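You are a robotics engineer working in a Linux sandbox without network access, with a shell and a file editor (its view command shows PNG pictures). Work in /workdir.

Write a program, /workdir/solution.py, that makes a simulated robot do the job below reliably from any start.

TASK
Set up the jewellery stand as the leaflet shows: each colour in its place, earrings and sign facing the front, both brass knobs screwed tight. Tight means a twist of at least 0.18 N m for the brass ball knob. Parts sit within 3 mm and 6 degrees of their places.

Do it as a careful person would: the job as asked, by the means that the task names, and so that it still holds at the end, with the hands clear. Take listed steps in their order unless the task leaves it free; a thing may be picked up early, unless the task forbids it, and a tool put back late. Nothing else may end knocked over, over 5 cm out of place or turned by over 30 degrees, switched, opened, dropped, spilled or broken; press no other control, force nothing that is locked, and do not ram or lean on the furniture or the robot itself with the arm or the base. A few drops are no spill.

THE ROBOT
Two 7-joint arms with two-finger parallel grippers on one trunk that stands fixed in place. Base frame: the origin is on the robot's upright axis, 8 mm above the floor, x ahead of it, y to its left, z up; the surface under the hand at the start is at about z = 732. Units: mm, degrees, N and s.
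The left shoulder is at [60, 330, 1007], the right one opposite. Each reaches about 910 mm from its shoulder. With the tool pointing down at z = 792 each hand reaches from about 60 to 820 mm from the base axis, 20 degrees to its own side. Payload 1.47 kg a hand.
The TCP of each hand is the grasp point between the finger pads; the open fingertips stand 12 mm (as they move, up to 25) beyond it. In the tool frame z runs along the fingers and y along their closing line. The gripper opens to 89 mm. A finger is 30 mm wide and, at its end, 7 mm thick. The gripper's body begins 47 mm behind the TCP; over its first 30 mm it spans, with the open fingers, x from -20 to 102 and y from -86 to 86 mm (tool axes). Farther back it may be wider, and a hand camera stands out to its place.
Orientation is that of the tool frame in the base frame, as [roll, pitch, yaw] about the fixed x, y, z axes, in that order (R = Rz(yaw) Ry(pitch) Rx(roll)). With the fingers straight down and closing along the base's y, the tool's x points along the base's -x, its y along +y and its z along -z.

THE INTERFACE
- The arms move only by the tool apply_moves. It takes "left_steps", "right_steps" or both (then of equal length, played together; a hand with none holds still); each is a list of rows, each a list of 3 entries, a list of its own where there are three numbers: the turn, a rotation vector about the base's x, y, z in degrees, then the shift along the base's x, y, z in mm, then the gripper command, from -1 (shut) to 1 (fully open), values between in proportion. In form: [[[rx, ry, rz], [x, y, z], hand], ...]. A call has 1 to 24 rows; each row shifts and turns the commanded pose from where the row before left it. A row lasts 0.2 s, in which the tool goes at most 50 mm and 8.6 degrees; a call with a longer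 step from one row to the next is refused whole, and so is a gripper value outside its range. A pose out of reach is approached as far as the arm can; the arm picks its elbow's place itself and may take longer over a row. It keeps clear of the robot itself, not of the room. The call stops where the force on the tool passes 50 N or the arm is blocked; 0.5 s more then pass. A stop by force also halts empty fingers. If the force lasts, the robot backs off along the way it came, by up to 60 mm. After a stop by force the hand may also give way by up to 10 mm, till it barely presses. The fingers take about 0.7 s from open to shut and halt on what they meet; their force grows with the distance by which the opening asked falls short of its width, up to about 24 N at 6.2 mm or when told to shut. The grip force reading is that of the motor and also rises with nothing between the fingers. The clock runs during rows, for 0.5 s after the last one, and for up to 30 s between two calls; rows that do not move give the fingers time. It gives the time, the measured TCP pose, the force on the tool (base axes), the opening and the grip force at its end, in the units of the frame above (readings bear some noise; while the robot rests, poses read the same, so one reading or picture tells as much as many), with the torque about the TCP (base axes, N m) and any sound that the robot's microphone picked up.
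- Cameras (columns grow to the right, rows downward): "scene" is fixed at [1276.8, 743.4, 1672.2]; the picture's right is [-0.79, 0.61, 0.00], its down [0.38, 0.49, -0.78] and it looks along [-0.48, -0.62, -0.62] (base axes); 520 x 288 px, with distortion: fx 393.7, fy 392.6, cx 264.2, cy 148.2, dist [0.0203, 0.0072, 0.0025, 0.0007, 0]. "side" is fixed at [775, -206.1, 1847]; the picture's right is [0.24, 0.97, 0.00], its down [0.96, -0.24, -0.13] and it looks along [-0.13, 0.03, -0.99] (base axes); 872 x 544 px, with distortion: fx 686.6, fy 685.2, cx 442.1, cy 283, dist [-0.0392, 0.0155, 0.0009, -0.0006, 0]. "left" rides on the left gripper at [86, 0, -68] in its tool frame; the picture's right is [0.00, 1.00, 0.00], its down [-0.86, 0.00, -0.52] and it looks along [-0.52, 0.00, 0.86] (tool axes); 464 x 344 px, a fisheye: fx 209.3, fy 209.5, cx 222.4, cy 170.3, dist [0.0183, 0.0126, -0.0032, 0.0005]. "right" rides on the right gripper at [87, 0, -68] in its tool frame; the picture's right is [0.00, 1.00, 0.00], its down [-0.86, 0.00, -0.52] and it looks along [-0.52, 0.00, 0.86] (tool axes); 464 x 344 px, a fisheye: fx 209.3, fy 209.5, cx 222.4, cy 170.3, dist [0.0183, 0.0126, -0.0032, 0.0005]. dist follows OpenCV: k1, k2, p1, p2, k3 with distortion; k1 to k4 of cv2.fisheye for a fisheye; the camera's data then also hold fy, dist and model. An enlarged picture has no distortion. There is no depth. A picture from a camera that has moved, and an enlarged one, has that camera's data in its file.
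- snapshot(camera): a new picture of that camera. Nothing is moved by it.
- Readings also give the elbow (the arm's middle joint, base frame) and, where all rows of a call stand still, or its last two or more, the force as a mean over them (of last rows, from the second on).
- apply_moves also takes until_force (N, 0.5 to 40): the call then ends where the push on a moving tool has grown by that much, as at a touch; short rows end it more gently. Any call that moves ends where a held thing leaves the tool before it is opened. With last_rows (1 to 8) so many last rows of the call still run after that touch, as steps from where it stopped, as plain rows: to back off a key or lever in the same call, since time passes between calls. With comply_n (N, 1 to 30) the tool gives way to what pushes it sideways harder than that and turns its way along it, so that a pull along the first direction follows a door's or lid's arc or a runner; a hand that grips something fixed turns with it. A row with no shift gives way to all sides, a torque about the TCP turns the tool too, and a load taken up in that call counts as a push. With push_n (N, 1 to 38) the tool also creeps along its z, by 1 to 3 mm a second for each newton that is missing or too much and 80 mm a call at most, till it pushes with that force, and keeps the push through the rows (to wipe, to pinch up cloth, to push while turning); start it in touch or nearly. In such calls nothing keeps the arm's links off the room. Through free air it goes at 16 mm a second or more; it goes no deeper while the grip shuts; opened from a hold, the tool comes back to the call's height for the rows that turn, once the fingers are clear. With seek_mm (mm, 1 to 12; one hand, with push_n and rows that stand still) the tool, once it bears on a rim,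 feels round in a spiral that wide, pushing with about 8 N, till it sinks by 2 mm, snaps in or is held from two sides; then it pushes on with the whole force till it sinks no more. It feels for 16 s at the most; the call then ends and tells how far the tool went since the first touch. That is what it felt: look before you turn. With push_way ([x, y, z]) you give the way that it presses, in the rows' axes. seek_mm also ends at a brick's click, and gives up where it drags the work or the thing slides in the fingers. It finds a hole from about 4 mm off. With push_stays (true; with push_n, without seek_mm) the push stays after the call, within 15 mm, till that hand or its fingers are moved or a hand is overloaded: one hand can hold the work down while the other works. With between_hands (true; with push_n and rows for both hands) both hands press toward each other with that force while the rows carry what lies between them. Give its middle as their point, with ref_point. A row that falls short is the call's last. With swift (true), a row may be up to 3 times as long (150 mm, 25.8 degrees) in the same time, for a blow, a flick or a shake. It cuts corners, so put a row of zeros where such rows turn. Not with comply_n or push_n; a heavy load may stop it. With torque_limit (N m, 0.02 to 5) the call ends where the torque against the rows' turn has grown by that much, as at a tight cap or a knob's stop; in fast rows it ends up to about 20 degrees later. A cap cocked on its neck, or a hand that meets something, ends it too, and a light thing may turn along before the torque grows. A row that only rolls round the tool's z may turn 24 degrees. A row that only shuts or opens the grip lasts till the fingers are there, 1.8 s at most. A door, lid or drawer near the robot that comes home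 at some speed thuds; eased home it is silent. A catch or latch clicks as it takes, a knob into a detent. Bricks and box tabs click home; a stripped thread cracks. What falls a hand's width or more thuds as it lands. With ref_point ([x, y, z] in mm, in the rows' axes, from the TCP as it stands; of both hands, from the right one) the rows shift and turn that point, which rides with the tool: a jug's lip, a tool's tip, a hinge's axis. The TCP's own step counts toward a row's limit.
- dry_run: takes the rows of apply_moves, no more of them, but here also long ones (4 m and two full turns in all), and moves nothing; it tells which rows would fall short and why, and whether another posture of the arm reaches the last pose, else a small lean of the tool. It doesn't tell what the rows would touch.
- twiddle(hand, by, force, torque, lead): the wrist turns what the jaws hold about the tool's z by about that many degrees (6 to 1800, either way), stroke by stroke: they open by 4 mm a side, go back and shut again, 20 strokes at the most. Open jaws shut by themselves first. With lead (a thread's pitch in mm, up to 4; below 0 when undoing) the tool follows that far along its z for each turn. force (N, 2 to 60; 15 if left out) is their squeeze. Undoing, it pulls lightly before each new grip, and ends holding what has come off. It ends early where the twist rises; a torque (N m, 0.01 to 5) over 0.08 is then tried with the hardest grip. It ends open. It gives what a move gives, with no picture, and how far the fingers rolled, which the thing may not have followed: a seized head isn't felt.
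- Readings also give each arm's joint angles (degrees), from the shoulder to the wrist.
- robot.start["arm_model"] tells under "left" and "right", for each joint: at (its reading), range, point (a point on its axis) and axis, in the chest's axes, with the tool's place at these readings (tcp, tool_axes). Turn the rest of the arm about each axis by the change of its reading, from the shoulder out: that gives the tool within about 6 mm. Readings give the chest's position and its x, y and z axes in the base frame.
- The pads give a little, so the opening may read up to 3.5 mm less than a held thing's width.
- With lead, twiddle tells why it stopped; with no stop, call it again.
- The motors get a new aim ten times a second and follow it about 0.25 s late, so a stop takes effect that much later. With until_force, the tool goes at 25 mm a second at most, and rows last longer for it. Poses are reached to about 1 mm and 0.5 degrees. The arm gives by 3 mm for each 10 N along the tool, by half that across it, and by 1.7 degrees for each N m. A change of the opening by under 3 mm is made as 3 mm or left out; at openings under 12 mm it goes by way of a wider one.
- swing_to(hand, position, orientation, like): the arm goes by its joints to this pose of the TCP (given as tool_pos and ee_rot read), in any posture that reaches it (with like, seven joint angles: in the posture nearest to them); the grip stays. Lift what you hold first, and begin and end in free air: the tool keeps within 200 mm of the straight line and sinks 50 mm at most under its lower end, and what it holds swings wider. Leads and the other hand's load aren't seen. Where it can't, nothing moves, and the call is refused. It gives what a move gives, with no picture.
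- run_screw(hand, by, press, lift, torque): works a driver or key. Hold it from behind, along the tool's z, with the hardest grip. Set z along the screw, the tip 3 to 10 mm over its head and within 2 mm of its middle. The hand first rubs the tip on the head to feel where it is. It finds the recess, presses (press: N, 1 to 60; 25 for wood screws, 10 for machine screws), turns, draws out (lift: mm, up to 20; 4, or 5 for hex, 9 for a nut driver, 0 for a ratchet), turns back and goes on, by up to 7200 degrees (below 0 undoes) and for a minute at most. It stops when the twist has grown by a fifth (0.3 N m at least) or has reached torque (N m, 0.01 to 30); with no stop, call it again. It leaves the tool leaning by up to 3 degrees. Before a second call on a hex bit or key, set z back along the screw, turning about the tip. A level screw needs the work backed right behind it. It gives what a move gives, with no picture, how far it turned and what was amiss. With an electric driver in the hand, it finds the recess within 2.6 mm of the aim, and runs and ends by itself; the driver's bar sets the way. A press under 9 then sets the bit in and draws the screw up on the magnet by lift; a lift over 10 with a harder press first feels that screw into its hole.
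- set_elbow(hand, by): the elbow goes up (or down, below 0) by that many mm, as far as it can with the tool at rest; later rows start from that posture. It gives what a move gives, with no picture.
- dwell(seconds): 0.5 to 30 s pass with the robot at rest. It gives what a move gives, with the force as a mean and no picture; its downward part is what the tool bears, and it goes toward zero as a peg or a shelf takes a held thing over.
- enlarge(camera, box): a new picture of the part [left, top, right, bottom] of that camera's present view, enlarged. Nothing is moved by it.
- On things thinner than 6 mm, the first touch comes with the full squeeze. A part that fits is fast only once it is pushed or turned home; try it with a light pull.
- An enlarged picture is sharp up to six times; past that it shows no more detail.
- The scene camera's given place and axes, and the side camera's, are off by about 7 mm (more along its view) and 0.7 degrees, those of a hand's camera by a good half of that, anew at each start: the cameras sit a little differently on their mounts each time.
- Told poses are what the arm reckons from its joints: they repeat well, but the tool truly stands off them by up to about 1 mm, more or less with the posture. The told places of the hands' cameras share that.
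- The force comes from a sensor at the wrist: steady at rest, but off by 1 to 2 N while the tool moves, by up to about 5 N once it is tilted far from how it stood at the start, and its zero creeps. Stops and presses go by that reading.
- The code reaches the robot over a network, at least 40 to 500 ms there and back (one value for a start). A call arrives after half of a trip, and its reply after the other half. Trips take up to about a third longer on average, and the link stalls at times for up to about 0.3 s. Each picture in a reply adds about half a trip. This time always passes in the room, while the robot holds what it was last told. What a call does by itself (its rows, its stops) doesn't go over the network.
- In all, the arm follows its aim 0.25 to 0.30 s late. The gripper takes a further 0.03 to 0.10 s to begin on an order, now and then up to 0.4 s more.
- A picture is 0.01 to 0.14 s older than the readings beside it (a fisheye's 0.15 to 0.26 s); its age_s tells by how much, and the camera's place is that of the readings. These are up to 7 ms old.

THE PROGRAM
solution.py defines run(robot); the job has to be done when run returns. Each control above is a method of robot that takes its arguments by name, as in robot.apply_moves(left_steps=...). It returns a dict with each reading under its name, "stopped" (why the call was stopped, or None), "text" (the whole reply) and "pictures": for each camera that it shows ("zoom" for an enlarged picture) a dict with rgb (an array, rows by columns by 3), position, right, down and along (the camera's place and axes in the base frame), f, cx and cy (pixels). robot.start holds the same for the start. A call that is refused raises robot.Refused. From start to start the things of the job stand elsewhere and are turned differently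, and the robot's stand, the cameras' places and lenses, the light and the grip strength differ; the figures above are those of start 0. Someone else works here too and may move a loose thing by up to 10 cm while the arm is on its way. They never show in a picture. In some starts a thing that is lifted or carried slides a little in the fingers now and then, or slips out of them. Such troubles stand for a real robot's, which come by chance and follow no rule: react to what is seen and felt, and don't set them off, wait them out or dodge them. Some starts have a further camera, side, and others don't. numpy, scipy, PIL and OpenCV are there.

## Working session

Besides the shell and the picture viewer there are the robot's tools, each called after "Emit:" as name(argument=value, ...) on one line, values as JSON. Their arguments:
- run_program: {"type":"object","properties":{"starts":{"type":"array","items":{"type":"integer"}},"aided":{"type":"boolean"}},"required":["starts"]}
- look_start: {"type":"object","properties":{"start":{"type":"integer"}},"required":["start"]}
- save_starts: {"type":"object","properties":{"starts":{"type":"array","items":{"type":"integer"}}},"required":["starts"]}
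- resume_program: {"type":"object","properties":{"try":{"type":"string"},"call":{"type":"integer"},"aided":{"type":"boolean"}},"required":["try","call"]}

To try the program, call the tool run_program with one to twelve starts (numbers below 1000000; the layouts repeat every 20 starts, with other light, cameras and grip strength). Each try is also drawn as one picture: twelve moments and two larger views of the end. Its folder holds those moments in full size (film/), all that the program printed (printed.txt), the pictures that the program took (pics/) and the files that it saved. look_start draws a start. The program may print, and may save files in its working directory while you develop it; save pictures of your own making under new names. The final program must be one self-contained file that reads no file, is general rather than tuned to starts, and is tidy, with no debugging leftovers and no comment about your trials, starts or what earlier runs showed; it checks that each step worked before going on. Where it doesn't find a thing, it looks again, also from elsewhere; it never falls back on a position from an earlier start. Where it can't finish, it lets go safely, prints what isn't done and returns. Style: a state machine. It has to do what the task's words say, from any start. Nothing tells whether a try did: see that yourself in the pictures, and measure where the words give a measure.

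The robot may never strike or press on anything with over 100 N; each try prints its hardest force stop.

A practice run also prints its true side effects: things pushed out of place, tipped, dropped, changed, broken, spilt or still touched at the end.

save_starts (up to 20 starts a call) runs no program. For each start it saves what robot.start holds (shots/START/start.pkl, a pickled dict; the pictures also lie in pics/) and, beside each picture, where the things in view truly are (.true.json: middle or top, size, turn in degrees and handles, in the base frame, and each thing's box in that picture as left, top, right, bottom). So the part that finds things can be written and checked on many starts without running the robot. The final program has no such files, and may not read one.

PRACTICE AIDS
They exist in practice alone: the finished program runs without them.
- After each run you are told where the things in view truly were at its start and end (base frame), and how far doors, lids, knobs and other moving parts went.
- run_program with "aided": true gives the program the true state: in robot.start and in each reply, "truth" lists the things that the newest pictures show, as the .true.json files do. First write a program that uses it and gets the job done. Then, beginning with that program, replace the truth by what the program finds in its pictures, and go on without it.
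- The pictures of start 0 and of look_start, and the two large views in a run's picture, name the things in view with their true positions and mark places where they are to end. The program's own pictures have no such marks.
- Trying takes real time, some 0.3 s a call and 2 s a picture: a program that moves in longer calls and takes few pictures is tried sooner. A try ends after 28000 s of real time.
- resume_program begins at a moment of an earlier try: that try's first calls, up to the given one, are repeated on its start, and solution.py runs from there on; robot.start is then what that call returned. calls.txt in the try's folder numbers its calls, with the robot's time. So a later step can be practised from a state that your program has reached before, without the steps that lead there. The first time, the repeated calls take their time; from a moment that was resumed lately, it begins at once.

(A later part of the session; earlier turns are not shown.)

```bash
cd /workdir && cat src/60_job.py
```

```text
# ---------------------------------------------------------------------------
# The job, as a state machine
# ---------------------------------------------------------------------------

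SIGHTING = 25.0
MOST_ATTEMPTS = 16
KNOB_OPENING = KNOB_WIDTH + 12
TIGHT, FIRM = 0.21, 0.26  # N m: the least twist that counts, and the twist to aim at

State = enum.Enum("State", "SURVEY CHOOSE LOCATE PLAN APPROACH DRAG GRASP CARRY ALIGN SEAT SET_DOWN RELEASE VERIFY "
                           "MOUNT SCREW TIGHTEN INSPECT RECOVER FINISH")


@dataclass(eq=False)
class Step:
    """Filling one place on the stand or, if there are solids to keep off, moving a part out of their way."""

    kind: str
    index: int = 0
    part: Thing = None
    keep_off: list = field(default_factory=list)
    tight: bool = False
    done: bool = False
    attempts: int = 0

    def takes(self, part):
        return part.kind == self.kind and (self.kind not in LEAFLET_COLOURS
                                           or part.colour == LEAFLET_COLOURS[self.kind][self.index])

    def __str__(self):
        return f"clearing away the {self.part}" if self.keep_off else f"{self.kind} {self.index + 1}"


def sits_at(part, place):
    """Whether a part is straight and fully down in a place, which then holds it within the tolerance."""
    off, period = inverse(place) @ part.pose, SYMMETRY[part.kind]
    twist = abs((heading(off[:3, 0]) + period / 2) % period - period / 2) if period else 0
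    miss = apply(off, part.shape.middle) - part.shape.middle
    return norm(miss[:2]) < 5 and abs(miss[2]) < 2.8 and max(tilt_of(off), twist) < 4.5


class Job:
    """Each state is a method that returns the next state, or raises a Setback."""

    def __init__(self, robot):
        link, self.scene = Link(robot), Scene()
        self.hands = left, right = [Hand(link, self.scene, side) for side in ("left", "right")]
        left.other, right.other = right, left
        self.lookout = Lookout(self.scene, self.hands)
        self.steps = [Step(kind, index) for kind, places in PLACES.items() for index in range(len(places))]
        self.step, self.hand, self.move, self.target = self.steps[0], right, None, None
        self.snags, self.failed = collections.Counter(), collections.defaultdict(list)
        self.stroke, self.turned, self.misses = [], 0.0, 0
        self.surveyed = self.inspected = False

    def run(self, state=State.SURVEY):
        while state:
            try:
                state = getattr(self, "on_" + state.name.lower())()
            except Setback as setback:
                print(f"{self.step}: {setback}")
                self.step.attempts += 1
                state = State.RECOVER if self.step.attempts < MOST_ATTEMPTS else State.FINISH

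    @property
    def part(self):
        return self.step.part

    def place(self, step):
        return self.scene.places(step.kind)[step.index]

    def planner(self):
        return Planner(self.scene, self.hands, self.part, self.failed[self.part])

    def entry(self, reach):
        """How far above a station the part begins to engage with it."""
        return FITS[self.part.kind][1] if reach.station.seat else 0

    def tool_for_pick(self):
        return self.part.pose @ self.move.pick.variant @ self.move.grasp.pose

    def tool_over(self, pose, height):
        return shift(z=height) @ pose @ self.move.put.variant @ inverse(self.hand.grip)

    def height_left(self):
        """How far the held part is above its target."""
        return (self.hand.tool - self.tool_over(self.target, 0))[2, 3]

    def blame_grasp(self, complaint):
        self.failed[self.part].append((self.hand, self.move.grasp))
        return Setback(complaint)

    def clear_away(self, parts, solids):
        self.steps[:0] = [Step(part.kind, part=part, keep_off=solids) for part in parts]
        return State.CHOOSE

    def judge(self, otherwise):
        """The state that follows from where the part has just been seen."""
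        step, part, place = self.step, self.part, self.place(self.step)
        if step.keep_off:
            step.done = all(gap_between((part.shape, part.pose), solid, 45) >= 45 if solid[0] is SHAPES["plinth"]
                            else gap_between((part.shape, part.pose), solid, 12) >= 12 for solid in step.keep_off)
        elif step.kind == "knob":
            threaded = norm(apply(inverse(place), part.pose[:3, 3]) - 2 * Z) < 5
            if threaded and not step.tight:
                return State.MOUNT
            step.done = step.tight = threaded
        else:
            step.done = sits_at(part, place)
        return State.CHOOSE if step.done else otherwise

    def on_survey(self):
        scene, kinds = self.scene, list(PLACES)
        for hand in self.hands:
            hand.unfold()
        self.lookout.survey()
        self.surveyed = True
        self.steps = [Step(s.kind, s.index, tight=s.tight, attempts=s.attempts) for s in self.steps if not s.keep_off]
        self.steps.sort(key=lambda s: (kinds.index(s.kind), -norm(self.place(s)[:3, 3] - scene.tray_of(s.kind).middle)))
        return self.clear_away(scene.overshadowed(), [(scene.plinth.shape, scene.plinth.pose)])

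    def on_choose(self):
        """Take the next step. Among steps of one kind, parts that have given trouble come last."""
        waiting = [step for step in self.steps if not step.done]
        if not self.surveyed or not waiting:
            return State.INSPECT if self.surveyed else State.SURVEY
        placed = [step.part for step in self.steps if step.done and not step.keep_off]
        pairs = [(step, part) for step in waiting for part in self.scene.parts
                 if step.kind == waiting[0].kind and step.takes(part) and part not in placed]

        def rank(pair):
            step, part = pair
            there = part.pose is not None and norm((part.pose - self.place(step))[:3, 3]) < 8
            return (not there, self.snags[part], waiting.index(step), part is not step.part,
                    999 if part.pose is None else tilt_of(part.pose))

        self.step, self.step.part = (waiting[0], waiting[0].part) if waiting[0].keep_off else min(pairs, key=rank)
        return State.LOCATE

    def on_locate(self):
        if self.part.pose is None or not self.lookout.locate(self.part):
            self.lookout.search(self.part)
        return self.judge(State.PLAN)

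    def on_plan(self):
        step, part, planner = self.step, self.part, self.planner()
        step.attempts += 1
        if step.attempts >= MOST_ATTEMPTS:
            raise Setback("too many attempts")
        if step.keep_off:
            self.move = planner.carry_aside(step.keep_off)
            step.done = not self.move
            return State.APPROACH if self.move else State.CHOOSE
        way = way_into(part.kind, self.place(step))
        if not self.scene.in_the_way(part, way):
            self.move = planner.first_carry(self.place(step))
            if not self.move and (self.snags[part] or len(PLACES[part.kind]) == 1):
                self.move = planner.drag(self.place(step))
            if not self.move:
                self.snags[part] += 1
                raise Setback(f"no grip takes the {part} to its place for now")
            if not self.move.drags:
                return State.APPROACH
            way = way_along(part.pose, self.move.put.station.pose)
        blockers = self.scene.in_the_way(part, way)
        return self.clear_away(blockers, [(part.shape, pose) for pose in way]) if blockers else State.APPROACH

    def on_approach(self):
        self.hand = hand = self.move.hand
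        scene, part = self.scene, self.part
        hand.open(self.move.pick.opening)
        hand.travel(shift(z=HOVER) @ self.tool_for_pick())
        pictures = [hand.zoom(part.middle, part.shape.radius + 15)]
        pose = fit(pictures, part.shape, part.pose, scene.solids(part), 2.5, 0.01, spin=3 if SYMMETRY[part.kind] else 0.01)
        if scene.rate(part, pose, pictures) < FAINT:
            raise self.blame_grasp(f"the {part} is no longer where it was")
        part.pose, self.inspected = pose, False
        return State.DRAG if self.move.drags else State.GRASP

    def on_drag(self):
        hand, end = self.hand, self.move.put.station.pose
        hand.lower_to(shift(z=2) @ self.tool_for_pick())
        hand.press(2, 5)
        tool = end @ self.move.grasp.pose
        hand.slide(straight(hand.aim, shift(z=(hand.aim - tool)[2, 3]) @ tool, 3), 5)
        hand.rise(HOVER)
        self.part.pose = end
        return State.LOCATE

    def on_grasp(self):
        hand = self.hand
        if hand.lower_to(self.tool_for_pick()) > 2:
            raise self.blame_grasp("the fingers have met something on their way down")
        if not hand.pinch(self.part, self.move.grasp.width):
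            raise self.blame_grasp(f"the fingers have not shut on the {self.part}")
        hand.rise(max(22, self.entry(self.move.pick) + 8))
        self.misses = 0
        return State.CARRY

    def on_carry(self):
        self.hand.travel(self.tool_over(self.move.put.station.pose, self.entry(self.move.put) + SIGHTING))
        return State.ALIGN

    def on_align(self):
        """Measure the held part and its target in the same pictures."""
        scene, hand, part, move, station = self.scene, self.hand, self.part, self.move, self.move.put.station
        mouth = apply(station.pose, self.entry(move.put) * Z)
        pictures = [hand.zoom((part.middle + mouth) / 2, part.shape.radius + SIGHTING), hand.snapshot()]
        if hand.regrip(pictures[0]):
            move.put = self.planner().put_down(hand, station) or move.put
            return State.CARRY
        board, change = scene.board_under(station.pose), None
        if board:
            change = scene.anchor(board, pictures, part)
        if change is not None:
            station.pose = change @ station.pose
        elif board is scene.plinth:
            self.surveyed = False
            raise Setback("the plinth is no longer where it was")
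        on_stand = station.seat and board is scene.plinth
        self.target = scene.true_place(part.kind, station.pose, pictures) if on_stand else station.pose
        return State.SEAT if station.seat else State.SET_DOWN

    def on_seat(self):
        """Press the part home, rubbing it over the rim if it does not sink at once."""
        hand, kind, entry = self.hand, self.part.kind, self.entry(self.move.put)
        above, home = self.tool_over(self.target, entry + 2.5), FITS[kind][2]
        hand.go(straight(hand.aim, above, 7) + [above])
        weight = hand.weight
        hand.press(entry + 2.5, 6)
        if self.height_left() > home:
            hand.slide([shift(*point) @ hand.aim for point in (*circle(1.5, 0, 10), 0 * Z)], 3)
            hand.press(self.height_left(), 6)
        if self.height_left() <= home:
            return State.RELEASE
        hand.rise(9)
        if kind == "knob" and hand.weight > weight + 0.6:  # The post comes along, so the thread has taken.
            hand.press(9, 6)
            return State.RELEASE
        hand.rise(entry + 5)
        self.misses += 1
        if self.misses > 3:
            raise self.blame_grasp(f"the {self.part} does not go into its place")
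        return State.CARRY

    def on_set_down(self):
        self.hand.lower_to(self.tool_over(self.target, -0.5))
        return State.RELEASE

    def on_release(self):
        self.hand.open(self.move.put.opening)
        self.hand.rise(HOVER)
        variant = self.move.put.variant
        self.part.pose = self.target @ variant if tilt_of(variant) < 1 else self.target
        return State.VERIFY if self.move.put.station.goal else State.LOCATE

    def on_verify(self):
        scene, part = self.scene, self.part
        pictures = [self.hand.zoom(part.middle, part.shape.radius + 15)]
        part.pose = fit(pictures, part.shape, part.pose, scene.solids(part), 4, 3, 3, 3)
        return self.judge(State.LOCATE) if scene.rate(part, part.pose, pictures) > LIKELY else State.LOCATE

    def on_mount(self):
        """Bring open fingers round a knob that sits on its thread."""
        self.target = self.place(self.step)
        self.target[:2, 3] = (self.target[:2, 3] + self.part.pose[:2, 3]) / 2
        self.hand, grasp, yaws = self.planner().stroke(self.target)
        self.stroke, self.turned = [self.target @ turn(yaw * Z) @ grasp.pose for yaw in yaws], 0.0
        self.hand.open(KNOB_OPENING)
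        self.hand.travel(shift(z=HOVER) @ self.stroke[0])
        if self.hand.lower_to(self.stroke[0]) > 2:
            raise Setback("the fingers have met something on their way down")
        return State.SCREW

    def on_screw(self):
        """Turn the knob by one stroke, and come back with open fingers."""
        hand = self.hand
        if self.turned > 1.7 * THREAD_TURNS * 360:
            raise Setback("the knob turns without getting tight")
        if not hand.shut(KNOB_WIDTH):
            raise Setback("the fingers have not shut on the knob")
        resists = hand.move(self.stroke, torque_limit=0.15)
        self.unwind()
        return State.TIGHTEN if resists else State.SCREW

    def unwind(self):
        hand, stroke = self.hand, self.stroke
        here = np.argmin([norm(turn_between(tool, hand.tool)) for tool in stroke])
        self.turned += 10 + here * norm(turn_between(*stroke[:2]))
        hand.open(KNOB_OPENING)
        hand.go(straight(hand.aim, stroke[here]) + stroke[here::-1])

    def on_tighten(self):
        """Turn the knob on in small steps, until the wrist feels a firm twist."""
        hand, axis_point = self.hand, self.target[:3, 3]
        slack, most = hand.twist(axis_point), 0.0
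        hand.shut(KNOB_WIDTH)
        for yaw in np.arange(2.5, min(33, 7.5 * len(self.stroke) - 7), 2.5):
            hand.go([turn(-yaw * Z, axis_point) @ self.stroke[0]] * 2)
            most = max(most, hand.twist(axis_point) - slack)
            if most >= FIRM:
                break
        self.unwind()
        if most < TIGHT:
            return State.SCREW
        print(f"{self.step}: tightened with {most:.2f} N m")
        self.step.tight, self.part.pose = True, self.target
        hand.rise(HOVER)
        return State.VERIFY

    def on_inspect(self):
        """Look the finished stand over, and go back to any part that is not plainly in its place."""
        scene = self.scene
        if self.inspected:
            return State.FINISH
        self.inspected = True
        pictures = self.lookout.views(scene.plinth.middle + 40 * Z, 170, 2)
        scene.anchor(scene.plinth, pictures)
        for step in (step for step in self.steps if not step.keep_off):
            part = step.part
            part.pose = fit(pictures, part.shape, part.pose, scene.solids(part), 2.5, 0.5, 1, 1)
            step.done = scene.rate(part, part.pose, pictures) > FAINT and sits_at(part, self.place(step))
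        return State.CHOOSE

    def on_recover(self):
        """Take a held part back to where it came from, or else set it down where it is; then get clear."""
        hand, move = self.hand, self.move
        if hand.held and move.put is not move.pick:
            move.put, self.misses = move.pick, 0
            return State.CARRY
        for hand in self.hands:
            hand.withdraw()
        return State.CHOOSE

    def on_finish(self):
        for hand in self.hands:
            try:
                hand.withdraw()
                hand.park()
            except Setback as setback:
                print(f"Getting clear: {setback}")
        waiting = [str(step) for step in self.steps if not step.done and not step.keep_off]
        print("Not done: " + ", ".join(waiting) if waiting else "The stand is set up.")


def run(robot):
    Job(robot).run()
```

```bash
cd /workdir && cat src/50_plan.py
```

```text
# ---------------------------------------------------------------------------
# Planning: which hand takes a part how, and where it is set down on the way
# ---------------------------------------------------------------------------

LEAST_ROOM = 0.9
HOVER = 45.0

# How parts are pinched: the part's tilt as in RESTS, the height of the pinched spot along its z, the
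# closing axis, the width, how far the fingers reach down past that spot, and a cost.
PINCHES = {
    "post": [(0, 74, Y, 14, 14, 0), (90, 58, Y, 14, 5.5, 1)],
    "bridge": [(0, 7, X, 42, 5.6, 0)],
    "knob": [(0, 8.5, Y, KNOB_WIDTH, 6, 0), (0, 22, Y, 16, 4.5, 3), (100, 6.3, Y, KNOB_WIDTH, 8, 1)],
    "cone": [(0, 16, Y, 25, 5.5, 0), (0, 32, Y, 14, 6, 5), (106, 14.5, Y, 25, 9, 1)],
    "ring": [(0, 5.5, Y, 23, 4.2, 0), (50, 4, Y, 23, 5, 1), (90, 4, Y, 23, 6, 1)],
    "card": [(0, 58, X, 2.4, 8, 0), (0, 61, X, 2.4, 5, 0.5)],
    "pad": [(0, 12, Y, 39.6, 5.5, 0), (90, 8, Y, 39.6, 4, 1), (180, 6, Y, 39.6, 6, 1)],
    "sign": [(0, 44, X, 3, 10, 0), (0, 42, Y, 58, 10, 4)],
}
# How far from the middle of the pads the pinched spot may be.
ASIDES = {"bridge": (30, 60), "card": (8, 16), "pad": (9, 17, 24), "sign": (9, 18)}

# The tilts from which a part falls onto its base when it is let go.
RIGHTING = {"cone": (18, 28, 36), "knob": (15, 30), "ring": (15, 30, 45), "pad": (20, 40, 55)}


@dataclass(eq=False)
class Grasp:
    pose: np.ndarray
    width: float
    cost: float = 0.0
    plain: bool = False
    axial: bool = False


@dataclass(eq=False)
class Station:
    """A place for a part: the pose in which it comes to rest, and those in which it may be taken or let go."""

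    pose: np.ndarray
    variants: list
    seat: bool = False
    goal: bool = False


@dataclass
class Reach:
    """A way to reach a station: which of its variants, as seen from its pose, and how far the fingers open."""

    cost: float
    station: Station
    variant: np.ndarray
    opening: float


@dataclass
class Move:
    """A hand's move with a part, which it carries or, with its fingertips on top, drags."""

    hand: Hand
    grasp: Grasp
    pick: Reach
    put: Reach
    drags: bool = False

    @property
    def cost(self):
        return self.grasp.cost + self.pick.cost + self.put.cost


@functools.lru_cache(maxsize=None)
def grasps(kind):
    """The poses of the tool in a part's frame: at several leans, with the part at the pads' middle or sides."""
    result, leans = [], both_ways(range(7, 50, 6 if kind in ("card", "pad", "sign") else 10))
    for tilt, height, across, width, below, cost in PINCHES[kind]:
        sides, tip = (0, 180) if tilt or SYMMETRY[kind] == 360 else (0,), finger_tip(width)
        pad = np.array(list(itertools.product(np.arange(-14.5, 15), [width / 2 - 0.6], tip - np.arange(0.5, 38))))
        for side, lean, aside in itertools.product(sides, leans, both_ways(ASIDES.get(kind, (5, 9.5)))):
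            sine, cosine = np.sin(np.radians(lean)), np.cos(np.radians(lean))
            depth = (below - 12.7 * abs(sine) - aside * sine - 3 * (1 - cosine)) / cosine
            tool = pointing_down([0, 0, 0], heading(across) - 90 + side, lean) @ shift(-aside, 0, depth - tip)
            tool = shift(z=height) @ turn(-tilt * Y) @ tool
            if SYMMETRY[kind]:
                area = (SHAPES[kind].distance(apply(tool, pad)) < 0).sum()
                firm, frailty = area > 24, 50 / max(area, 1) + 1.2 * abs(aside) / SHAPES[kind].radius
            else:
                firm, frailty = depth > (2.5 if tilt else 0.8), 0.06 * abs(aside) + 1.5 * max(0, 1 - depth * cosine / below)
            if firm:
                result.append(Grasp(tool, width, cost + frailty, not cost, not (lean or aside)))
    return result


class Planner:
    """Finds the next move of a part. It shuns the pairs of hand and grasp that have failed before."""

    def __init__(self, scene, hands, part, failed=()):
        self.scene, self.hands, self.part, self.kind, self.failed = scene, hands, part, part.kind, failed
        seats = scene.tray_seats(part.kind) + scene.places(part.kind)
        self.source = self.station(part.pose, step=6, seat=any(norm((seat - part.pose)[:3, 3]) < 6 for seat in seats))
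        self.candidates = functools.lru_cache(maxsize=None)(self.within_reach)
        self.reach = functools.lru_cache(maxsize=None)(self.best_reach)

    def station(self, pose, cost=0.0, step=15, **flags):
        return Station(pose, [(turn(yaw * Z), cost) for yaw in range(0, 360, SYMMETRY[self.kind] or step)], **flags)

    def righting(self, pose):
        """A station at which the part may also be let go tilted, to fall onto its base."""
        station, base = self.station(pose), self.part.shape.corners[0]
        for yaw, tilt, spin in itertools.product(range(0, 360, SYMMETRY[self.kind] or 30), RIGHTING[self.kind],
                                                 range(0, 360, SYMMETRY[self.kind] or 360)):
            tilted = turn(yaw * Z) @ turn(tilt * Y, base[:, 2].min() / 2 * Z) @ turn(spin * Z)
            lift = base[:, 2].min() - apply(tilted, base if self.kind == "cone" else self.part.shape.cloud)[:, 2].min()
            station.variants += [(shift(z=lift + fall) @ tilted, (tilt / 25) ** 2 + fall / 3) for fall in (1, 4, 8)]
        return station

    def free_seats(self):
        """Stations at the empty seats in the part's tray and on the stand."""
        scene, kind, stations = self.scene, self.kind, []
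        sockets = np.array([seat[:2, 3] for seat in scene.tray_seats("post")])
        on_stand = {"bridge": [], "knob": [], "card": scene.places("card") + scene.places("sign")}.get(kind)
        for cost, seats in ((1 + 3 * (kind == "card"), scene.tray_seats(kind)),
                            (0, scene.places(kind) if on_stand is None else on_stand)):
            for seat in seats:
                if not scene.in_the_way(self.part, way_into(kind, seat)):
                    wide = kind == "cone" and norm(sockets - seat[:2, 3]).min() < 1
                    stations.append(self.righting(seat) if wide else self.station(seat, cost, seat=True))
        return stations

    def clear_spots(self):
        """Poses on the table, the trays and the plinth with level, bare ground all round."""
        scene, radius = self.scene, self.part.shape.radius + 3
        marks = np.vstack([apply(board.pose, np.vstack([board.shape.points, board.shape.skin])) for board in scene.boards])
        for x, y in itertools.product((-200, -160, -120, -72, -28, 18, 60), range(-560, 561, 40)):
            point = apply(scene.row, [x, y, 0])
            point[2] = scene.ground(point[None])[0]
            if norm((marks - point)[:, :2]).min() > radius and all(
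                    thing.shape.distance(apply(inverse(thing.pose), point + np.outer([10, 50, 90], Z))).min() > radius + 18
                    for thing in scene.known(self.part, *scene.boards)):
                yield shift(*point) @ turn(heading(scene.row[:3, 0]) * Z)

    def nearest_first(self, stations, *ends):
        return sorted(stations, key=lambda s: sum(norm((s.pose - end.pose)[:3, 3]) ** 1.2 for end in (self.source, *ends)))

    def standing_spots(self):
        lying = tilt_of(self.source.pose) > 15 and self.kind in RIGHTING
        return [self.righting(pose) if lying else self.station(pose) for pose in self.clear_spots()]

    def lying_spots(self):
        """Stations at which the part lies on its side, pointing in various directions."""
        shape, spots = self.part.shape, self.nearest_first(map(self.station, self.clear_spots()))
        lying = centred(shape, turn(RESTS[self.kind][1][0] * Y), np.zeros(3))
        lying = shift(z=-apply(lying, shape.cloud)[:, 2].min()) @ lying
        return [self.station(spot.pose @ turn(yaw * Z) @ lying) for spot in spots[:40:5] for yaw in range(0, 360, 45)]

    def within_reach(self, station, hand, usable=None):
        """For each grasp: the variants of a station that the arm can reach, with their costs, the cheapest first."""
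        usable = usable or [grasp for grasp in grasps(self.kind)
                            if not (station.goal and self.kind == "knob" and grasp.width < KNOB_WIDTH)]
        variants, extras = map(np.array, zip(*station.variants))
        tools = station.pose @ variants[None] @ np.array([grasp.pose for grasp in usable])[:, None]
        leans = np.degrees(np.arccos(np.clip(-tools[..., 2, 2], -1, 1)))
        stretches = norm(tools[..., :3, 3] - 247 * tools[..., :3, 2] - hand.arm.shoulder)
        which = np.argwhere((leans < 62) & (stretches < LONGEST_STRETCH + 80) & (np.abs(tools[..., 2, 1]) < 0.55))
        result = {}
        if len(which):
            tools, leans = tools[tuple(which.T)], leans[tuple(which.T)]
            postures, strains = hand.arm.postures(tools)
            gaps = self.scene.room_for_balls(*hand.arm.balls(postures), self.part)
            costs = strains + (leans / 30) ** 2 + extras[which[:, 1]] + np.maximum(25 - gaps, 0) / 6
            costs[gaps < 6] = np.inf
            for index in np.argsort(costs)[:np.isfinite(costs).sum()]:
                result.setdefault(usable[which[index, 0]], []).append((costs[index], variants[which[index, 1]]))
        return result

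    def best_reach(self, station, hand, grasp, usable=None):
        """The cheapest way to reach a station with a grasp that leaves room for the hand, or None."""
        best = None
        for cost, variant in self.candidates(station, hand, usable).get(grasp, []):
            if best and best.cost <= cost:
                break
            tool = station.pose @ variant @ grasp.pose
            for margin in (6, 10, 16):
                opening = max(13, round(grasp.width + margin))
                if self.scene.room(hand_shape(opening), tool, self.part, most=2) < LEAST_ROOM:
                    break
                gap = min(self.scene.room(hand_shape(opening), shift(z=z) @ tool, self.part, most=7) for z in (6, 25, HOVER))
                if gap < LEAST_ROOM or hand.arm.postures(shift(z=HOVER) @ tool)[1][0] == np.inf:
                    break
                total = cost + (16 - margin) / 10 + 4 * (1 - gap / 7) ** 2
                if not best or total < best.cost:
                    best = Reach(total, station, variant, opening)
        return best

    def carry(self, source, target):
        """The cheapest single carry from one station to another, or None."""
        best, least = None, np.inf
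        for hand in self.hands:
            picks = self.candidates(source, hand, None)
            puts = self.candidates(target, hand, None) if picks else {}
            bounds = [(g.cost + picks[g][0][0] + puts[g][0][0], g) for g in picks if g in puts]
            for bound, grasp in sorted(bounds, key=lambda entry: entry[0]):
                if least <= bound:
                    break
                pick = self.reach(source, hand, grasp)
                put = pick and self.reach(target, hand, grasp)
                if put:
                    move = Move(hand, grasp, pick, put)
                    cost = move.cost + sum(2 for other, tried in self.failed
                                           if other is hand and norm(turn_between(tried.pose, grasp.pose)) < 8)
                    if cost < least:
                        best, least = move, cost
        return best

    def first_carry(self, place):
        """The first carry of the shortest way to the part's place, or None."""
        source, goal = self.source, self.station(place, seat=True, goal=True)
        if not any(self.reach(source, hand, grasp) for hand in self.hands for grasp in self.candidates(source, hand, None)):
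            return None
        direct = self.carry(source, goal)
        if direct and direct.cost < 10:
            return direct
        ways, onward = [(direct.cost - 6, direct)] if direct else [], []
        waypoints = [station for station in self.free_seats() if norm((station.pose - place)[:3, 3]) > 10]
        waypoints += self.standing_spots() if self.kind in STANDING else []
        waypoints = [station for station in self.nearest_first(waypoints, goal)
                     if norm((station.pose - source.pose)[:3, 3]) > 10 or tilt_of(source.pose) > 15]
        for station in waypoints:
            last = self.carry(self.station(station.pose), goal)
            first = last and self.carry(source, station)
            onward += [station] if last else []
            ways += [(first.cost + last.cost, first)] if first else []
            if len(ways) >= 5 or (len(onward) >= 12 and tilt_of(source.pose) > 45):
                break
        if not ways:
            for station in self.lying_spots() if tilt_of(source.pose) > 45 else waypoints:
                first = self.carry(source, station)
                seconds = (self.carry(station, later) for later in onward[:6] if first)
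                ways += [(first.cost + second.cost, first) for second in itertools.islice(filter(None, seconds), 2)]
                if len(ways) >= 8:
                    break
        return min(ways, key=lambda way: way[0])[1] if ways else None

    def carry_aside(self, solids):
        """A carry that takes the part well away from some (shape, pose) pairs and from the plinth, or None."""
        plinth, moves = self.scene.plinth, []
        for station in self.nearest_first(self.free_seats()) + self.nearest_first(self.standing_spots()):
            solid = self.part.shape, station.pose
            if gap_between(solid, (plinth.shape, plinth.pose), 65) >= 65 \
                    and all(gap_between(solid, other, 32) >= 32 for other in solids):
                moves += filter(None, [self.carry(self.source, station)])
            if len(moves) >= 6:
                break
        return min(moves, key=lambda move: move.cost - 3 * move.put.station.seat, default=None)

    def put_down(self, hand, station):
        """A way to a station, or else to any free one, with the part as it now sits in the hand; or None."""
        grasp = Grasp(inverse(hand.grip), hand.width)
        others = self.free_seats() + (self.standing_spots() if self.kind in STANDING else [])
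        return next(filter(None, (self.best_reach(one, hand, grasp, (grasp,))
                                  for one in [station, *self.nearest_first(others)])), None)

    def laid_level(self, pose):
        """The pose let down onto the ground, or None if the part might tip or catch on an edge there."""
        shape, steps = self.part.shape, np.linspace(-1, 1, 41)
        half = np.abs(pose[2, :3]) < 0.7
        grid = np.array(list(itertools.product(*[steps if level else [0] for level in half])))
        heights = self.scene.ground(apply(pose, shape.middle + grid * (shape.half_size + 4)))
        bearing = grid[heights == heights.max()][:, half]
        drop = apply(pose, shape.cloud)[:, 2].min() - heights.max()
        if drop < -2 or max(*bearing.min(0), *-bearing.max(0)) > -0.25:
            return None
        return shift(z=-drop) @ pose

    def drag(self, place):
        """A move that drags the part toward the robot until it can be taken, or None."""
        scene, part, drags = self.scene, self.part, []
        middle, top = part.middle, apply(part.pose, part.shape.cloud)[:, 2].max()
        if self.kind in ("knob", "cone") or abs(scene.gap_below(part.shape, part.pose)) > 2:
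            return None
        hand = min(self.hands, key=lambda one: norm(middle - one.arm.shoulder))
        axes = [X] if self.kind == "bridge" else np.eye(3)
        azimuth = heading(max((sign * part.pose[:3, :3] @ axis for axis in axes for sign in (1, -1)),
                              key=lambda way: way[:2] @ (middle - hand.arm.shoulder)[:2]))
        opening, outward = round(min(60, 0.8 * part.shape.radius)), turn(azimuth * Z)[:3, 0]
        tips = apply(shift(z=-finger_tip(opening)), hand_shape(opening).corners[0]) * [1, 0, 1]
        for lean in range(0, 60, 4):
            tool = pointing_down([*middle[:2], top], azimuth, lean)
            tool = tool @ shift(*-tips[apply(tool, tips)[:, 2].argmin()]) @ shift(z=-finger_tip(opening))
            if (hand.arm.postures([tool, shift(z=HOVER) @ tool])[1] < np.inf).all():
                break
        else:
            return None
        touch = Grasp(inverse(part.pose) @ tool, opening)
        for pull, yaw in itertools.product(range(18, 190, 12), both_ways((10, 20))):
            end = self.laid_level(shift(*-pull * outward) @ turn(yaw * Z, middle) @ part.pose)
            if end is None or np.radians(abs(yaw)) * part.shape.radius > 0.6 * pull:
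                continue
            blockers = scene.in_the_way(part, way_along(part.pose, end))
            cleared = scene.without(part, *blockers)
            postures, strains = hand.arm.postures(end @ touch.pose)
            if strains[0] == np.inf or cleared.room_for_balls(*hand.arm.balls(postures))[0] < 10 \
                    or any(cleared.room(hand_shape(opening), pose) < 1 for pose in straight(tool, end @ touch.pose, 15)):
                continue
            short = Planner(cleared, self.hands, Thing(part.kind, part.colour, shift(*6 * outward) @ end))
            if short.carry(short.source, short.station(place) if self.kind == "bridge" else short.source):
                cost = (pull + abs(yaw)) / 40 + len(blockers)
                drags.append(Move(hand, touch, Reach(0, self.source, np.eye(4), opening),
                                  Reach(cost, self.station(end), np.eye(4), opening), True))
            if len(drags) >= 10:
                break
        return min(drags, key=lambda move: move.cost, default=None)

    def stroke(self, place):
        """The hand, the grasp and the run of yaws with which a knob at its place is screwed on fastest."""
        yaws, options = np.arange(0, -720, -7.5), []
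        for hand, grasp in itertools.product(self.hands, [grasp for grasp in grasps(self.kind) if grasp.plain]):
            tools = [place @ turn(yaw * Z) @ grasp.pose for yaw in yaws[:48]]
            postures, strains = hand.arm.postures(tools)
            free = (strains < np.inf) & (self.scene.room_for_balls(*hand.arm.balls(postures), self.part) > 12)
            for index in np.flatnonzero(free):
                free[index] = self.scene.room(hand_shape(grasp.width + 14), tools[index], self.part, most=1) > 0
            run = []
            for index, yaw in enumerate(yaws):
                smooth = abs(postures[index % 48, 6] - postures[index % 48 - 1, 6]) < 30
                run = (run * int(smooth) + [yaw]) * int(free[index % 48])
                options.append((len(run) * (1 + 2 * grasp.axial) - 4 * grasp.cost, hand, grasp, run))
        _, hand, grasp, run = max(options, key=lambda option: option[0])
        if len(run) < 4:
            raise Setback("no hand has room to turn the knob")
        return hand, grasp, run[::3] if grasp.axial else run


def way_into(kind, seat):
    """The poses through which a part comes down into a seat."""
    return [shift(z=z) @ seat for z in np.arange(0, FITS[kind][1] + 26, 12)]


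def way_along(start, end):
    """The poses through which a part is dragged."""
    return straight(shift(z=(end - start)[2, 3]) @ start, end, 15)
```

```bash
cd /workdir && cat src/45_hand.py src/55_look.py
```

```text
# ---------------------------------------------------------------------------
# The hands: moving, gripping and looking
# ---------------------------------------------------------------------------

ROWS_PER_CALL = 24
HIGH = 1130.0


class Setback(Exception):
    """A step has not worked out; the job goes on from a fresh look."""


def pointing_down(point, azimuth, lean=0.0):
    """A tool pose with the camera's side toward the azimuth, and the fingers leaning that way."""
    return shift(*point) @ turn(azimuth * Z) @ turn(-lean * Y) @ turn(180 * X)


def straight(start, end, step=30.0):
    """The poses on a straight line, without the first, at most step mm apart."""
    count = int(max(norm(end[:3, 3] - start[:3, 3]) / step, norm(turn_between(start, end)) / 6)) + 1
    return [blend(start, end, share) for share in np.arange(1, count + 1) / count]


class Link:
    """The robot, with its latest readings."""

    def __init__(self, robot):
        self.robot, self.readings = robot, dict(robot.start)

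    def call(self, name, **arguments):
        try:
            reply = getattr(self.robot, name)(**arguments)
        except self.robot.Refused as refusal:
            raise Setback(f"{name} was refused: {refusal}") from refusal
        self.readings.update(reply)
        return reply


class Hand:
    def __init__(self, link, scene, side):
        self.link, self.scene, self.side, self.sign = link, scene, side, 1 if side == "left" else -1
        self.arm = Arm(link.readings, side)
        shot = link.readings["pictures"].get(side) or link.call("snapshot", camera=side)["pictures"][side]
        self.camera = Camera(shot, self.tool)
        self.rest = pointing_down([400, 600 * self.sign, HIGH - 60], 30 * self.sign, 5)
        self.other = None
        self.aim, self.command = self.tool, 1.0
        self.held, self.grip, self.width = None, None, 0.0

    def reading(self, name):
        return np.array(self.link.readings[f"{self.side}_{name}"], float)

    @property
    def tool(self):
        pose = shift(*self.reading("tool_pos"))
        pose[:3, :3] = Rotation.from_euler("xyz", self.reading("ee_rot"), degrees=True).as_matrix()
        return pose

    @property
    def opening(self):
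        return float(np.clip(self.reading("grip_width"), 0, OPEN))

    @property
    def weight(self):
        return -self.reading("force")[2]

    def call(self, name, **arguments):
        reply = self.link.call(name, **arguments)
        if self.held:
            self.held.pose = self.tool @ self.grip
        if name not in ("snapshot", "enlarge"):
            self.aim = self.tool
        return reply

    def move(self, path, **options):
        """Go through a list of poses, one in each row. Returns why the robot stopped short, or None."""
        rows = [[turn_between(a, b).tolist(), (b - a)[:3, 3].tolist(), self.command]
                for a, b in zip([self.aim, *path], path)]
        for first in range(0, len(rows), ROWS_PER_CALL):
            steps = {f"{self.side}_steps": rows[first:first + ROWS_PER_CALL]}
            stopped = self.call("apply_moves", **steps, **options)["stopped"]
            if self.held and (self.opening < 0.4 * self.width or "left the tool" in (stopped or "")):
                lost, self.held = self.held, None
                lost.pose = shift(z=-self.scene.gap_below(lost.shape, lost.pose)) @ lost.pose
                raise Setback(f"the {lost} has slipped out of the fingers")
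            if stopped:
                return stopped
        if "push_n" not in options and norm((path[-1] - self.tool)[:3, 3]) < 2:
            self.aim = blend(path[-1], self.tool, 0.5)  # The joints stick a little, so a reading is only half believed.
        return None

    def go(self, path):
        """Move through free air."""
        stopped = self.move(path)
        if stopped:
            raise Setback(f"the {self.side} arm was stopped: {stopped}")

    def lower_to(self, tool):
        """Come straight down to a pose, feeling for anything in the way. Returns the height that is left."""
        top = max(0, (self.aim - tool)[2, 3])
        heights = [z for z in (*range(302, 13, -8), 8, 4, 1.5, 0, 0) if z <= top]
        self.move(straight(self.aim, shift(z=heights[0]) @ tool) + [shift(z=z) @ tool for z in heights[1:]], until_force=5)
        return (self.tool - tool)[2, 3]

    def twist(self, axis_point):
        """The torque (N m) with which the fingers turn something clockwise about an upright axis."""
        return self.reading("wrist_torque")[2] + np.cross(self.tool[:3, 3] - axis_point, self.reading("force"))[2] / 1000

    def press(self, depth, force):
        """Sink by about a depth until the tool bears down with a force, giving way to the sides."""
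        self.move([self.aim] * min(ROWS_PER_CALL, int(8 + depth / 2.5)), push_n=force, push_way=[0, 0, -1], comply_n=1)

    def slide(self, path, force):
        """Go along a level path while bearing down with a force."""
        self.move(path, push_n=force, push_way=[0, 0, -1])

    def rise(self, height):
        start = self.aim
        self.go([shift(z=min(z, height)) @ start for z in (2, 6, *np.arange(14, height + 12, 12))])

    def open(self, width):
        """Bring the fingers to an opening; whatever they hold is let go."""
        command = float(np.clip(2 * width / OPEN - 1, -1, 1))
        if abs(command - self.command) > 0.02:
            self.command, self.held = command, None
            self.go([self.aim] * 2)

    def shut(self, width):
        """Shut the fingers. Returns whether they have met something of about that width."""
        self.open(0)
        return max(0.3 * width, width - 4) < self.opening < width + 4

    def pinch(self, part, width):
        """Take hold of a part. Returns whether that has worked."""
        if self.shut(width):
            grip = inverse(self.tool) @ part.pose
            self.held, self.width = part, self.opening
            self.grip = shift(y=-apply(grip, part.shape.middle * Z)[1]) @ grip
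        return self.held is not None

    def regrip(self, picture):
        """Measure how the held part sits in the fingers. Returns whether it has slid."""
        part, tool, solids = self.held, self.tool, self.scene.solids(self.held)

        def slid(tilt, reach):
            def pose_of(values):
                return tool @ shift(*values[:3]) @ turn(values[3:] + tilt * Y, 15 * Z) @ self.grip

            return pose_of(adjust([(picture, part.shape, pose_of, solids)], [6, 1, 6, 1, 8, 1], reach))

        def support(pose):
            return edge_support(picture, part.shape, pose, solids)[0]

        snug = fit([picture], part.shape, part.pose, solids, 2.5, 0.01, 0.1 if part.kind == "bridge" else 3, 3)
        options = [slid(tilt, reach) for tilt in both_ways((8, 16, 26)) for reach in (4, 10)]
        pose = max([snug, *options], key=lambda option: support(option) + 0.07 * (option is snug))
        moved = norm(apply(pose, part.shape.middle) - part.middle) > 3 or angle(pose[:3, 2], part.pose[:3, 2]) > 4
        part.pose, self.grip = pose, inverse(tool) @ pose
        return moved

    def withdraw(self):
        """Set down whatever the hand holds, let go, and rise clear."""
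        if self.held:
            self.lower_to(shift(z=-max(0, self.scene.gap_below(self.held.shape, self.held.pose))) @ self.aim)
        if self.command < -0.9 and self.opening > 1:
            self.open(self.opening + 12)
        self.held = None
        if self.room(self.tool, self.opening) < 10:
            self.rise(HOVER)

    def room(self, tool, opening, *but):
        """The gap between the scene and the hand, with what it holds, at a pose."""
        gap = self.scene.room(hand_shape(round(opening)), tool, self.held, *but)
        return min(gap, self.scene.room(self.held.shape, tool @ self.grip, self.held)) if self.held else gap

    def passable(self, path, caution):
        """Whether the arm can follow a path and keeps clear of the scene, the more so the greater the caution."""
        postures = self.arm.follow(self.reading("joint angles"), path)
        if postures is None:
            return False
        middles, radii = self.arm.balls(np.vstack([self.reading("joint angles"), postures]))
        gaps = self.scene.room_for_balls(middles, radii, self.held)
        if gaps.min() < min(5.0, gaps[0] - 1):
            return False
        poses = [self.tool, *path]
        ends = [(pose[:3, 3], self.room(pose, self.opening)) for pose in (poses[0], poses[-1])]
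        for pose in (pose for a, b in zip(poses, path) for pose in straight(a, b, 14.0)):
            needed = min(9 * caution, *(gap - 1 + 0.15 * caution ** 2 * norm(pose[:3, 3] - end) for end, gap in ends))
            if self.room(pose, self.opening) < needed:
                return False
        return True

    def routes(self, goal):
        """Paths to a pose, the lowest first: straight up, across as the joints go, and straight down."""
        start = self.tool
        if norm((goal - start)[:3, 3]) < 80 and norm(turn_between(start, goal)) < 25:
            yield straight(start, goal)
        for level in min(start[2, 3], goal[2, 3]) + np.array([0, 20, 45, 75, 110, 150, 200, 260, 330]):
            tops = []
            for end in (start, goal):
                inward = unit((self.arm.shoulder - end[:3, 3]) * [1, 1, 0])
                options = [shift(*(by * inward + max(0, level - end[2, 3]) * Z)) @ end for by in (0, 10, 25, 50, 100, 170)]
                postures, strains = self.arm.postures(options)
                tops += [(options[i], postures[i]) for i in np.flatnonzero(strains < np.inf)[:1]]
            if len(tops) == 2:
                (first, first_posture), (last, last_posture) = tops
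                across = self.arm.forward(np.linspace(first_posture, last_posture, 200))[0]
                length = np.cumsum([max(norm((b - a)[:3, 3]) / (32 if self.held else 42), norm(turn_between(a, b)) / 6.5)
                                    for a, b in zip(across, across[1:])])
                steps = np.flatnonzero(np.diff(np.floor(length), prepend=0))
                yield straight(start, first) + list(across[steps]) + [last] + straight(last, goal)

    def travel(self, goal):
        """Go to a pose by a path that is clear."""
        if goal is not self.rest:
            self.other.park()
        for _ in range(2):
            for caution, path in itertools.product((1.0, 0.3), self.routes(goal)):
                if self.passable(path, caution):
                    return self.go(path + [goal])
            self.call("set_elbow", hand=self.side, by=150)
        raise Setback(f"the {self.side} arm finds no clear way")

    def park(self):
        if norm((self.rest - self.tool)[:3, 3]) > 30:
            self.travel(self.rest)

    def unfold(self):
        """From any posture: rise above everything on the table, and swing to the place of rest."""
        self.move(straight(self.tool, shift(z=max(0, HIGH - self.tool[2, 3])) @ self.tool))
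        above = shift(z=HIGH - self.rest[2, 3]) @ self.rest
        self.call("swing_to", hand=self.side, position=above[:3, 3].tolist(),
                  orientation=Rotation.from_matrix(above[:3, :3]).as_euler("xyz", degrees=True).tolist(),
                  like=self.arm.postures(above)[0][0].tolist())

    def snapshot(self):
        return Picture(self.call("snapshot", camera=self.side)["pictures"][self.side], self.camera, self.opening)

    def zoom(self, point, radius):
        """An enlarged picture of what lies within a radius of a point."""
        wide, seen = self.camera.wide, apply(inverse(self.tool @ self.camera.mount), point)
        half = np.clip(wide.shot["f"] * np.arctan(radius / norm(seen)), 24, 0.4 * wide.size.min())
        middle = np.clip(wide.lens(seen), half, wide.size - half)
        reply = self.call("enlarge", camera=self.side, box=[*(middle - half).tolist(), *(middle + half).tolist()])
        return Picture(reply["pictures"]["zoom"], self.camera, self.opening)

    def viewpoint(self, point, distance, earlier=(), *but):
        """A pose from which the camera has a clear view of a point, from another side than the earlier pictures."""
        azimuth = heading(point - self.arm.shoulder)
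        sides = np.array([turn(bearing * Z)[:3, :3] @ turn(slant * Y)[:3, 2]
                          for slant in (8, 20, 32, 45) for bearing in range(0, 360, 30)])
        targets = point + np.vstack([circle(8, 6, 6), [[0, 0, 6]]])
        tools, costs = [], []
        for side in sides:
            eye = point + distance * side
            hidden = np.any([shape.hides(apply(inverse(pose), targets), apply(inverse(pose), eye))
                             for shape, pose in self.scene.solids(*but)], axis=0).mean()
            cost = (8 * hidden + abs(angle(side, Z) - 24) / 15
                    + sum(max(0, 32 - angle(side, picture.eye - point)) / 5 for picture in earlier))
            for twist, lean in itertools.product((-70, -35, 0, 35, 70), (0, 15, 30, 45)):
                tool = pointing_down(eye, azimuth + twist, lean) @ shift(*-self.camera.mount[:3, 3])
                off_centre = angle((tool @ self.camera.mount)[:3, :3] @ [0, -0.15, 1], -side)
                if off_centre < 24:
                    tools.append(tool)
                    costs.append(cost + (off_centre / 18) ** 2 + norm(turn_between(self.tool, tool)) / 150)
        postures, strains = self.arm.postures(tools)
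        costs = np.where(self.scene.room_for_balls(*self.arm.balls(postures)) > 25, costs + strains, np.inf)
        for index in np.argsort(costs)[:np.isfinite(costs).sum()]:
            if tools[index][2, 3] > self.scene.table + 90 and self.room(tools[index], OPEN) >= 12:
                return tools[index]
        return None
# ---------------------------------------------------------------------------
# Looking round
# ---------------------------------------------------------------------------


class Lookout:
    """Takes the hand cameras to where they can see, and keeps the scene up to date."""

    def __init__(self, scene, hands):
        self.scene, self.hands = scene, hands

    def nearest_hands(self, point):
        return sorted(self.hands, key=lambda hand: norm(point - hand.arm.shoulder) + 0.2 * norm(point - hand.tool[:3, 3]))

    def view(self, point, radius, earlier=(), *but):
        """A picture of the surroundings of a point, from another side than the earlier ones."""
        for hand, farther in itertools.product(self.nearest_hands(point), (0, 80)):
            pose = hand.viewpoint(point, max(230, 1.7 * radius) + farther, earlier, *but)
            if pose is not None:
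                hand.travel(pose)
                hand.open(OPEN)
                return hand.zoom(point, radius)
        raise Setback("no camera gets a view of the place")

    def views(self, point, radius, count, *but):
        pictures = []
        for _ in range(count):
            pictures.append(self.view(point, radius, pictures, *but))
        return pictures

    def finger_views(self, hand):
        """Pictures of the hand's own fingers, which also tell roughly where its camera sits."""
        views = []
        for opening in (44, OPEN):
            hand.open(opening)
            hand.call("dwell", seconds=0.5)
            views.append(hand.zoom(hand.tool[:3, 3], 0.8 * opening))
        sights = [(view, finger_shape(view.opening), lambda by, tool=view.tool: tool @ shift(*by), None) for view in views]
        hand.camera.mount = shift(*-adjust(sights, [5, 5, 5], 10)) @ hand.camera.mount
        return views

    def find_furniture(self, pictures):
        """Find the plinth, the trays and the leaflet. Returns whether all of them were found."""
        scene = self.scene
        for thing in scene.fixed.values():
            thing.pose = None
        score, scene.plinth.pose = scene.find_fixed(scene.plinth, pictures, [680, 0], 320, range(0, 360, 4))
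        if score < LIKELY:
            return False
        scene.table, yaws = scene.plinth.pose[2, 3], heading(scene.row[:3, 0]) + np.arange(-40, 41, 4)
        for tray, side in zip(scene.boards[1:], (-1, 1)):
            score, tray.pose = scene.find_fixed(tray, pictures, apply(scene.row, 350 * side * Y), 140, yaws)
            tray.pose[2, 3] = scene.table
            if score < 0.7 * LIKELY:
                return False
        score, scene.leaflet.pose = scene.find_leaflet(pictures)
        return score > 0.7 * LIKELY

    def survey(self):
        """Find everything on the table, and calibrate the cameras on the way."""
        scene, overviews, fingers = self.scene, [], []
        for x, y in ((620, 300), (600, 200), (560, 400)):
            for hand in self.hands:
                hand.go(straight(hand.tool, pointing_down([x, y * hand.sign, 1095], -10 * hand.sign, 20)))
                fingers += self.finger_views(hand)
                overviews.append(hand.snapshot())
                hand.go(straight(hand.tool, hand.tool @ turn(-90 * hand.sign * Z)))
                overviews.append(hand.snapshot())
                hand.go(straight(hand.tool, hand.rest))
            if self.find_furniture(overviews):
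                break
        else:
            raise Setback("the plinth, its trays and the leaflet were not all found")
        close = {board.kind: self.views(board.middle - 20 * X, 215, 2) for board in scene.boards[::-1]}
        scene.calibrate([hand.camera for hand in self.hands], sum(close.values(), overviews), fingers)
        scene.leaflet.pose = scene.find_leaflet(overviews)[1]
        for picture in overviews:
            scene.balance_colours(picture)
        for part in scene.parts:
            part.pose = None
        for part in sorted(scene.parts, key=lambda part: (part.colour == "grey", -part.shape.radius)):
            tray = scene.tray_of(part.kind)
            score, pose = max(scene.find(part, close[tray.kind], tray.middle, 250),
                              scene.find_seated(part, close["plinth"], scene.plinth.middle, 170), key=lambda found: found[0])
            if score > FAINT:
                part.pose = scene.tidied(part, pose)

    def locate(self, part):
        """Measure the pose of a part from nearby. Returns whether it is about where it was thought to be."""
        scene = self.scene
        pictures = self.views(part.middle, part.shape.radius + 30, 2, part)
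        score, pose = scene.find(part, pictures, part.middle, 25)
        if score < 0.9 * LIKELY:
            return False
        part.pose = scene.tidied(part, pose)
        if scene.turned_round(part, pictures):
            part.pose = part.pose @ turn(180 * Z)
        return True

    def search(self, part):
        """Look for a part round where it was last seen, and then all over the table."""
        scene = self.scene
        last = scene.tray_of(part.kind).middle if part.pose is None else part.middle
        last[2] = scene.table + TRAY_TOP
        patches = apply(scene.row, list(itertools.product((-70, 130), range(-480, 481, 240), [TRAY_TOP])))
        for middle in [last, *sorted(patches, key=lambda patch: norm(patch - last))]:
            part.pose = None
            score, part.pose = scene.find(part, self.views(middle, 170, 2), middle, 150)
            if score > FAINT and self.locate(part):
                return
        part.pose = None
        raise Setback(f"the {part} is nowhere to be seen")
```

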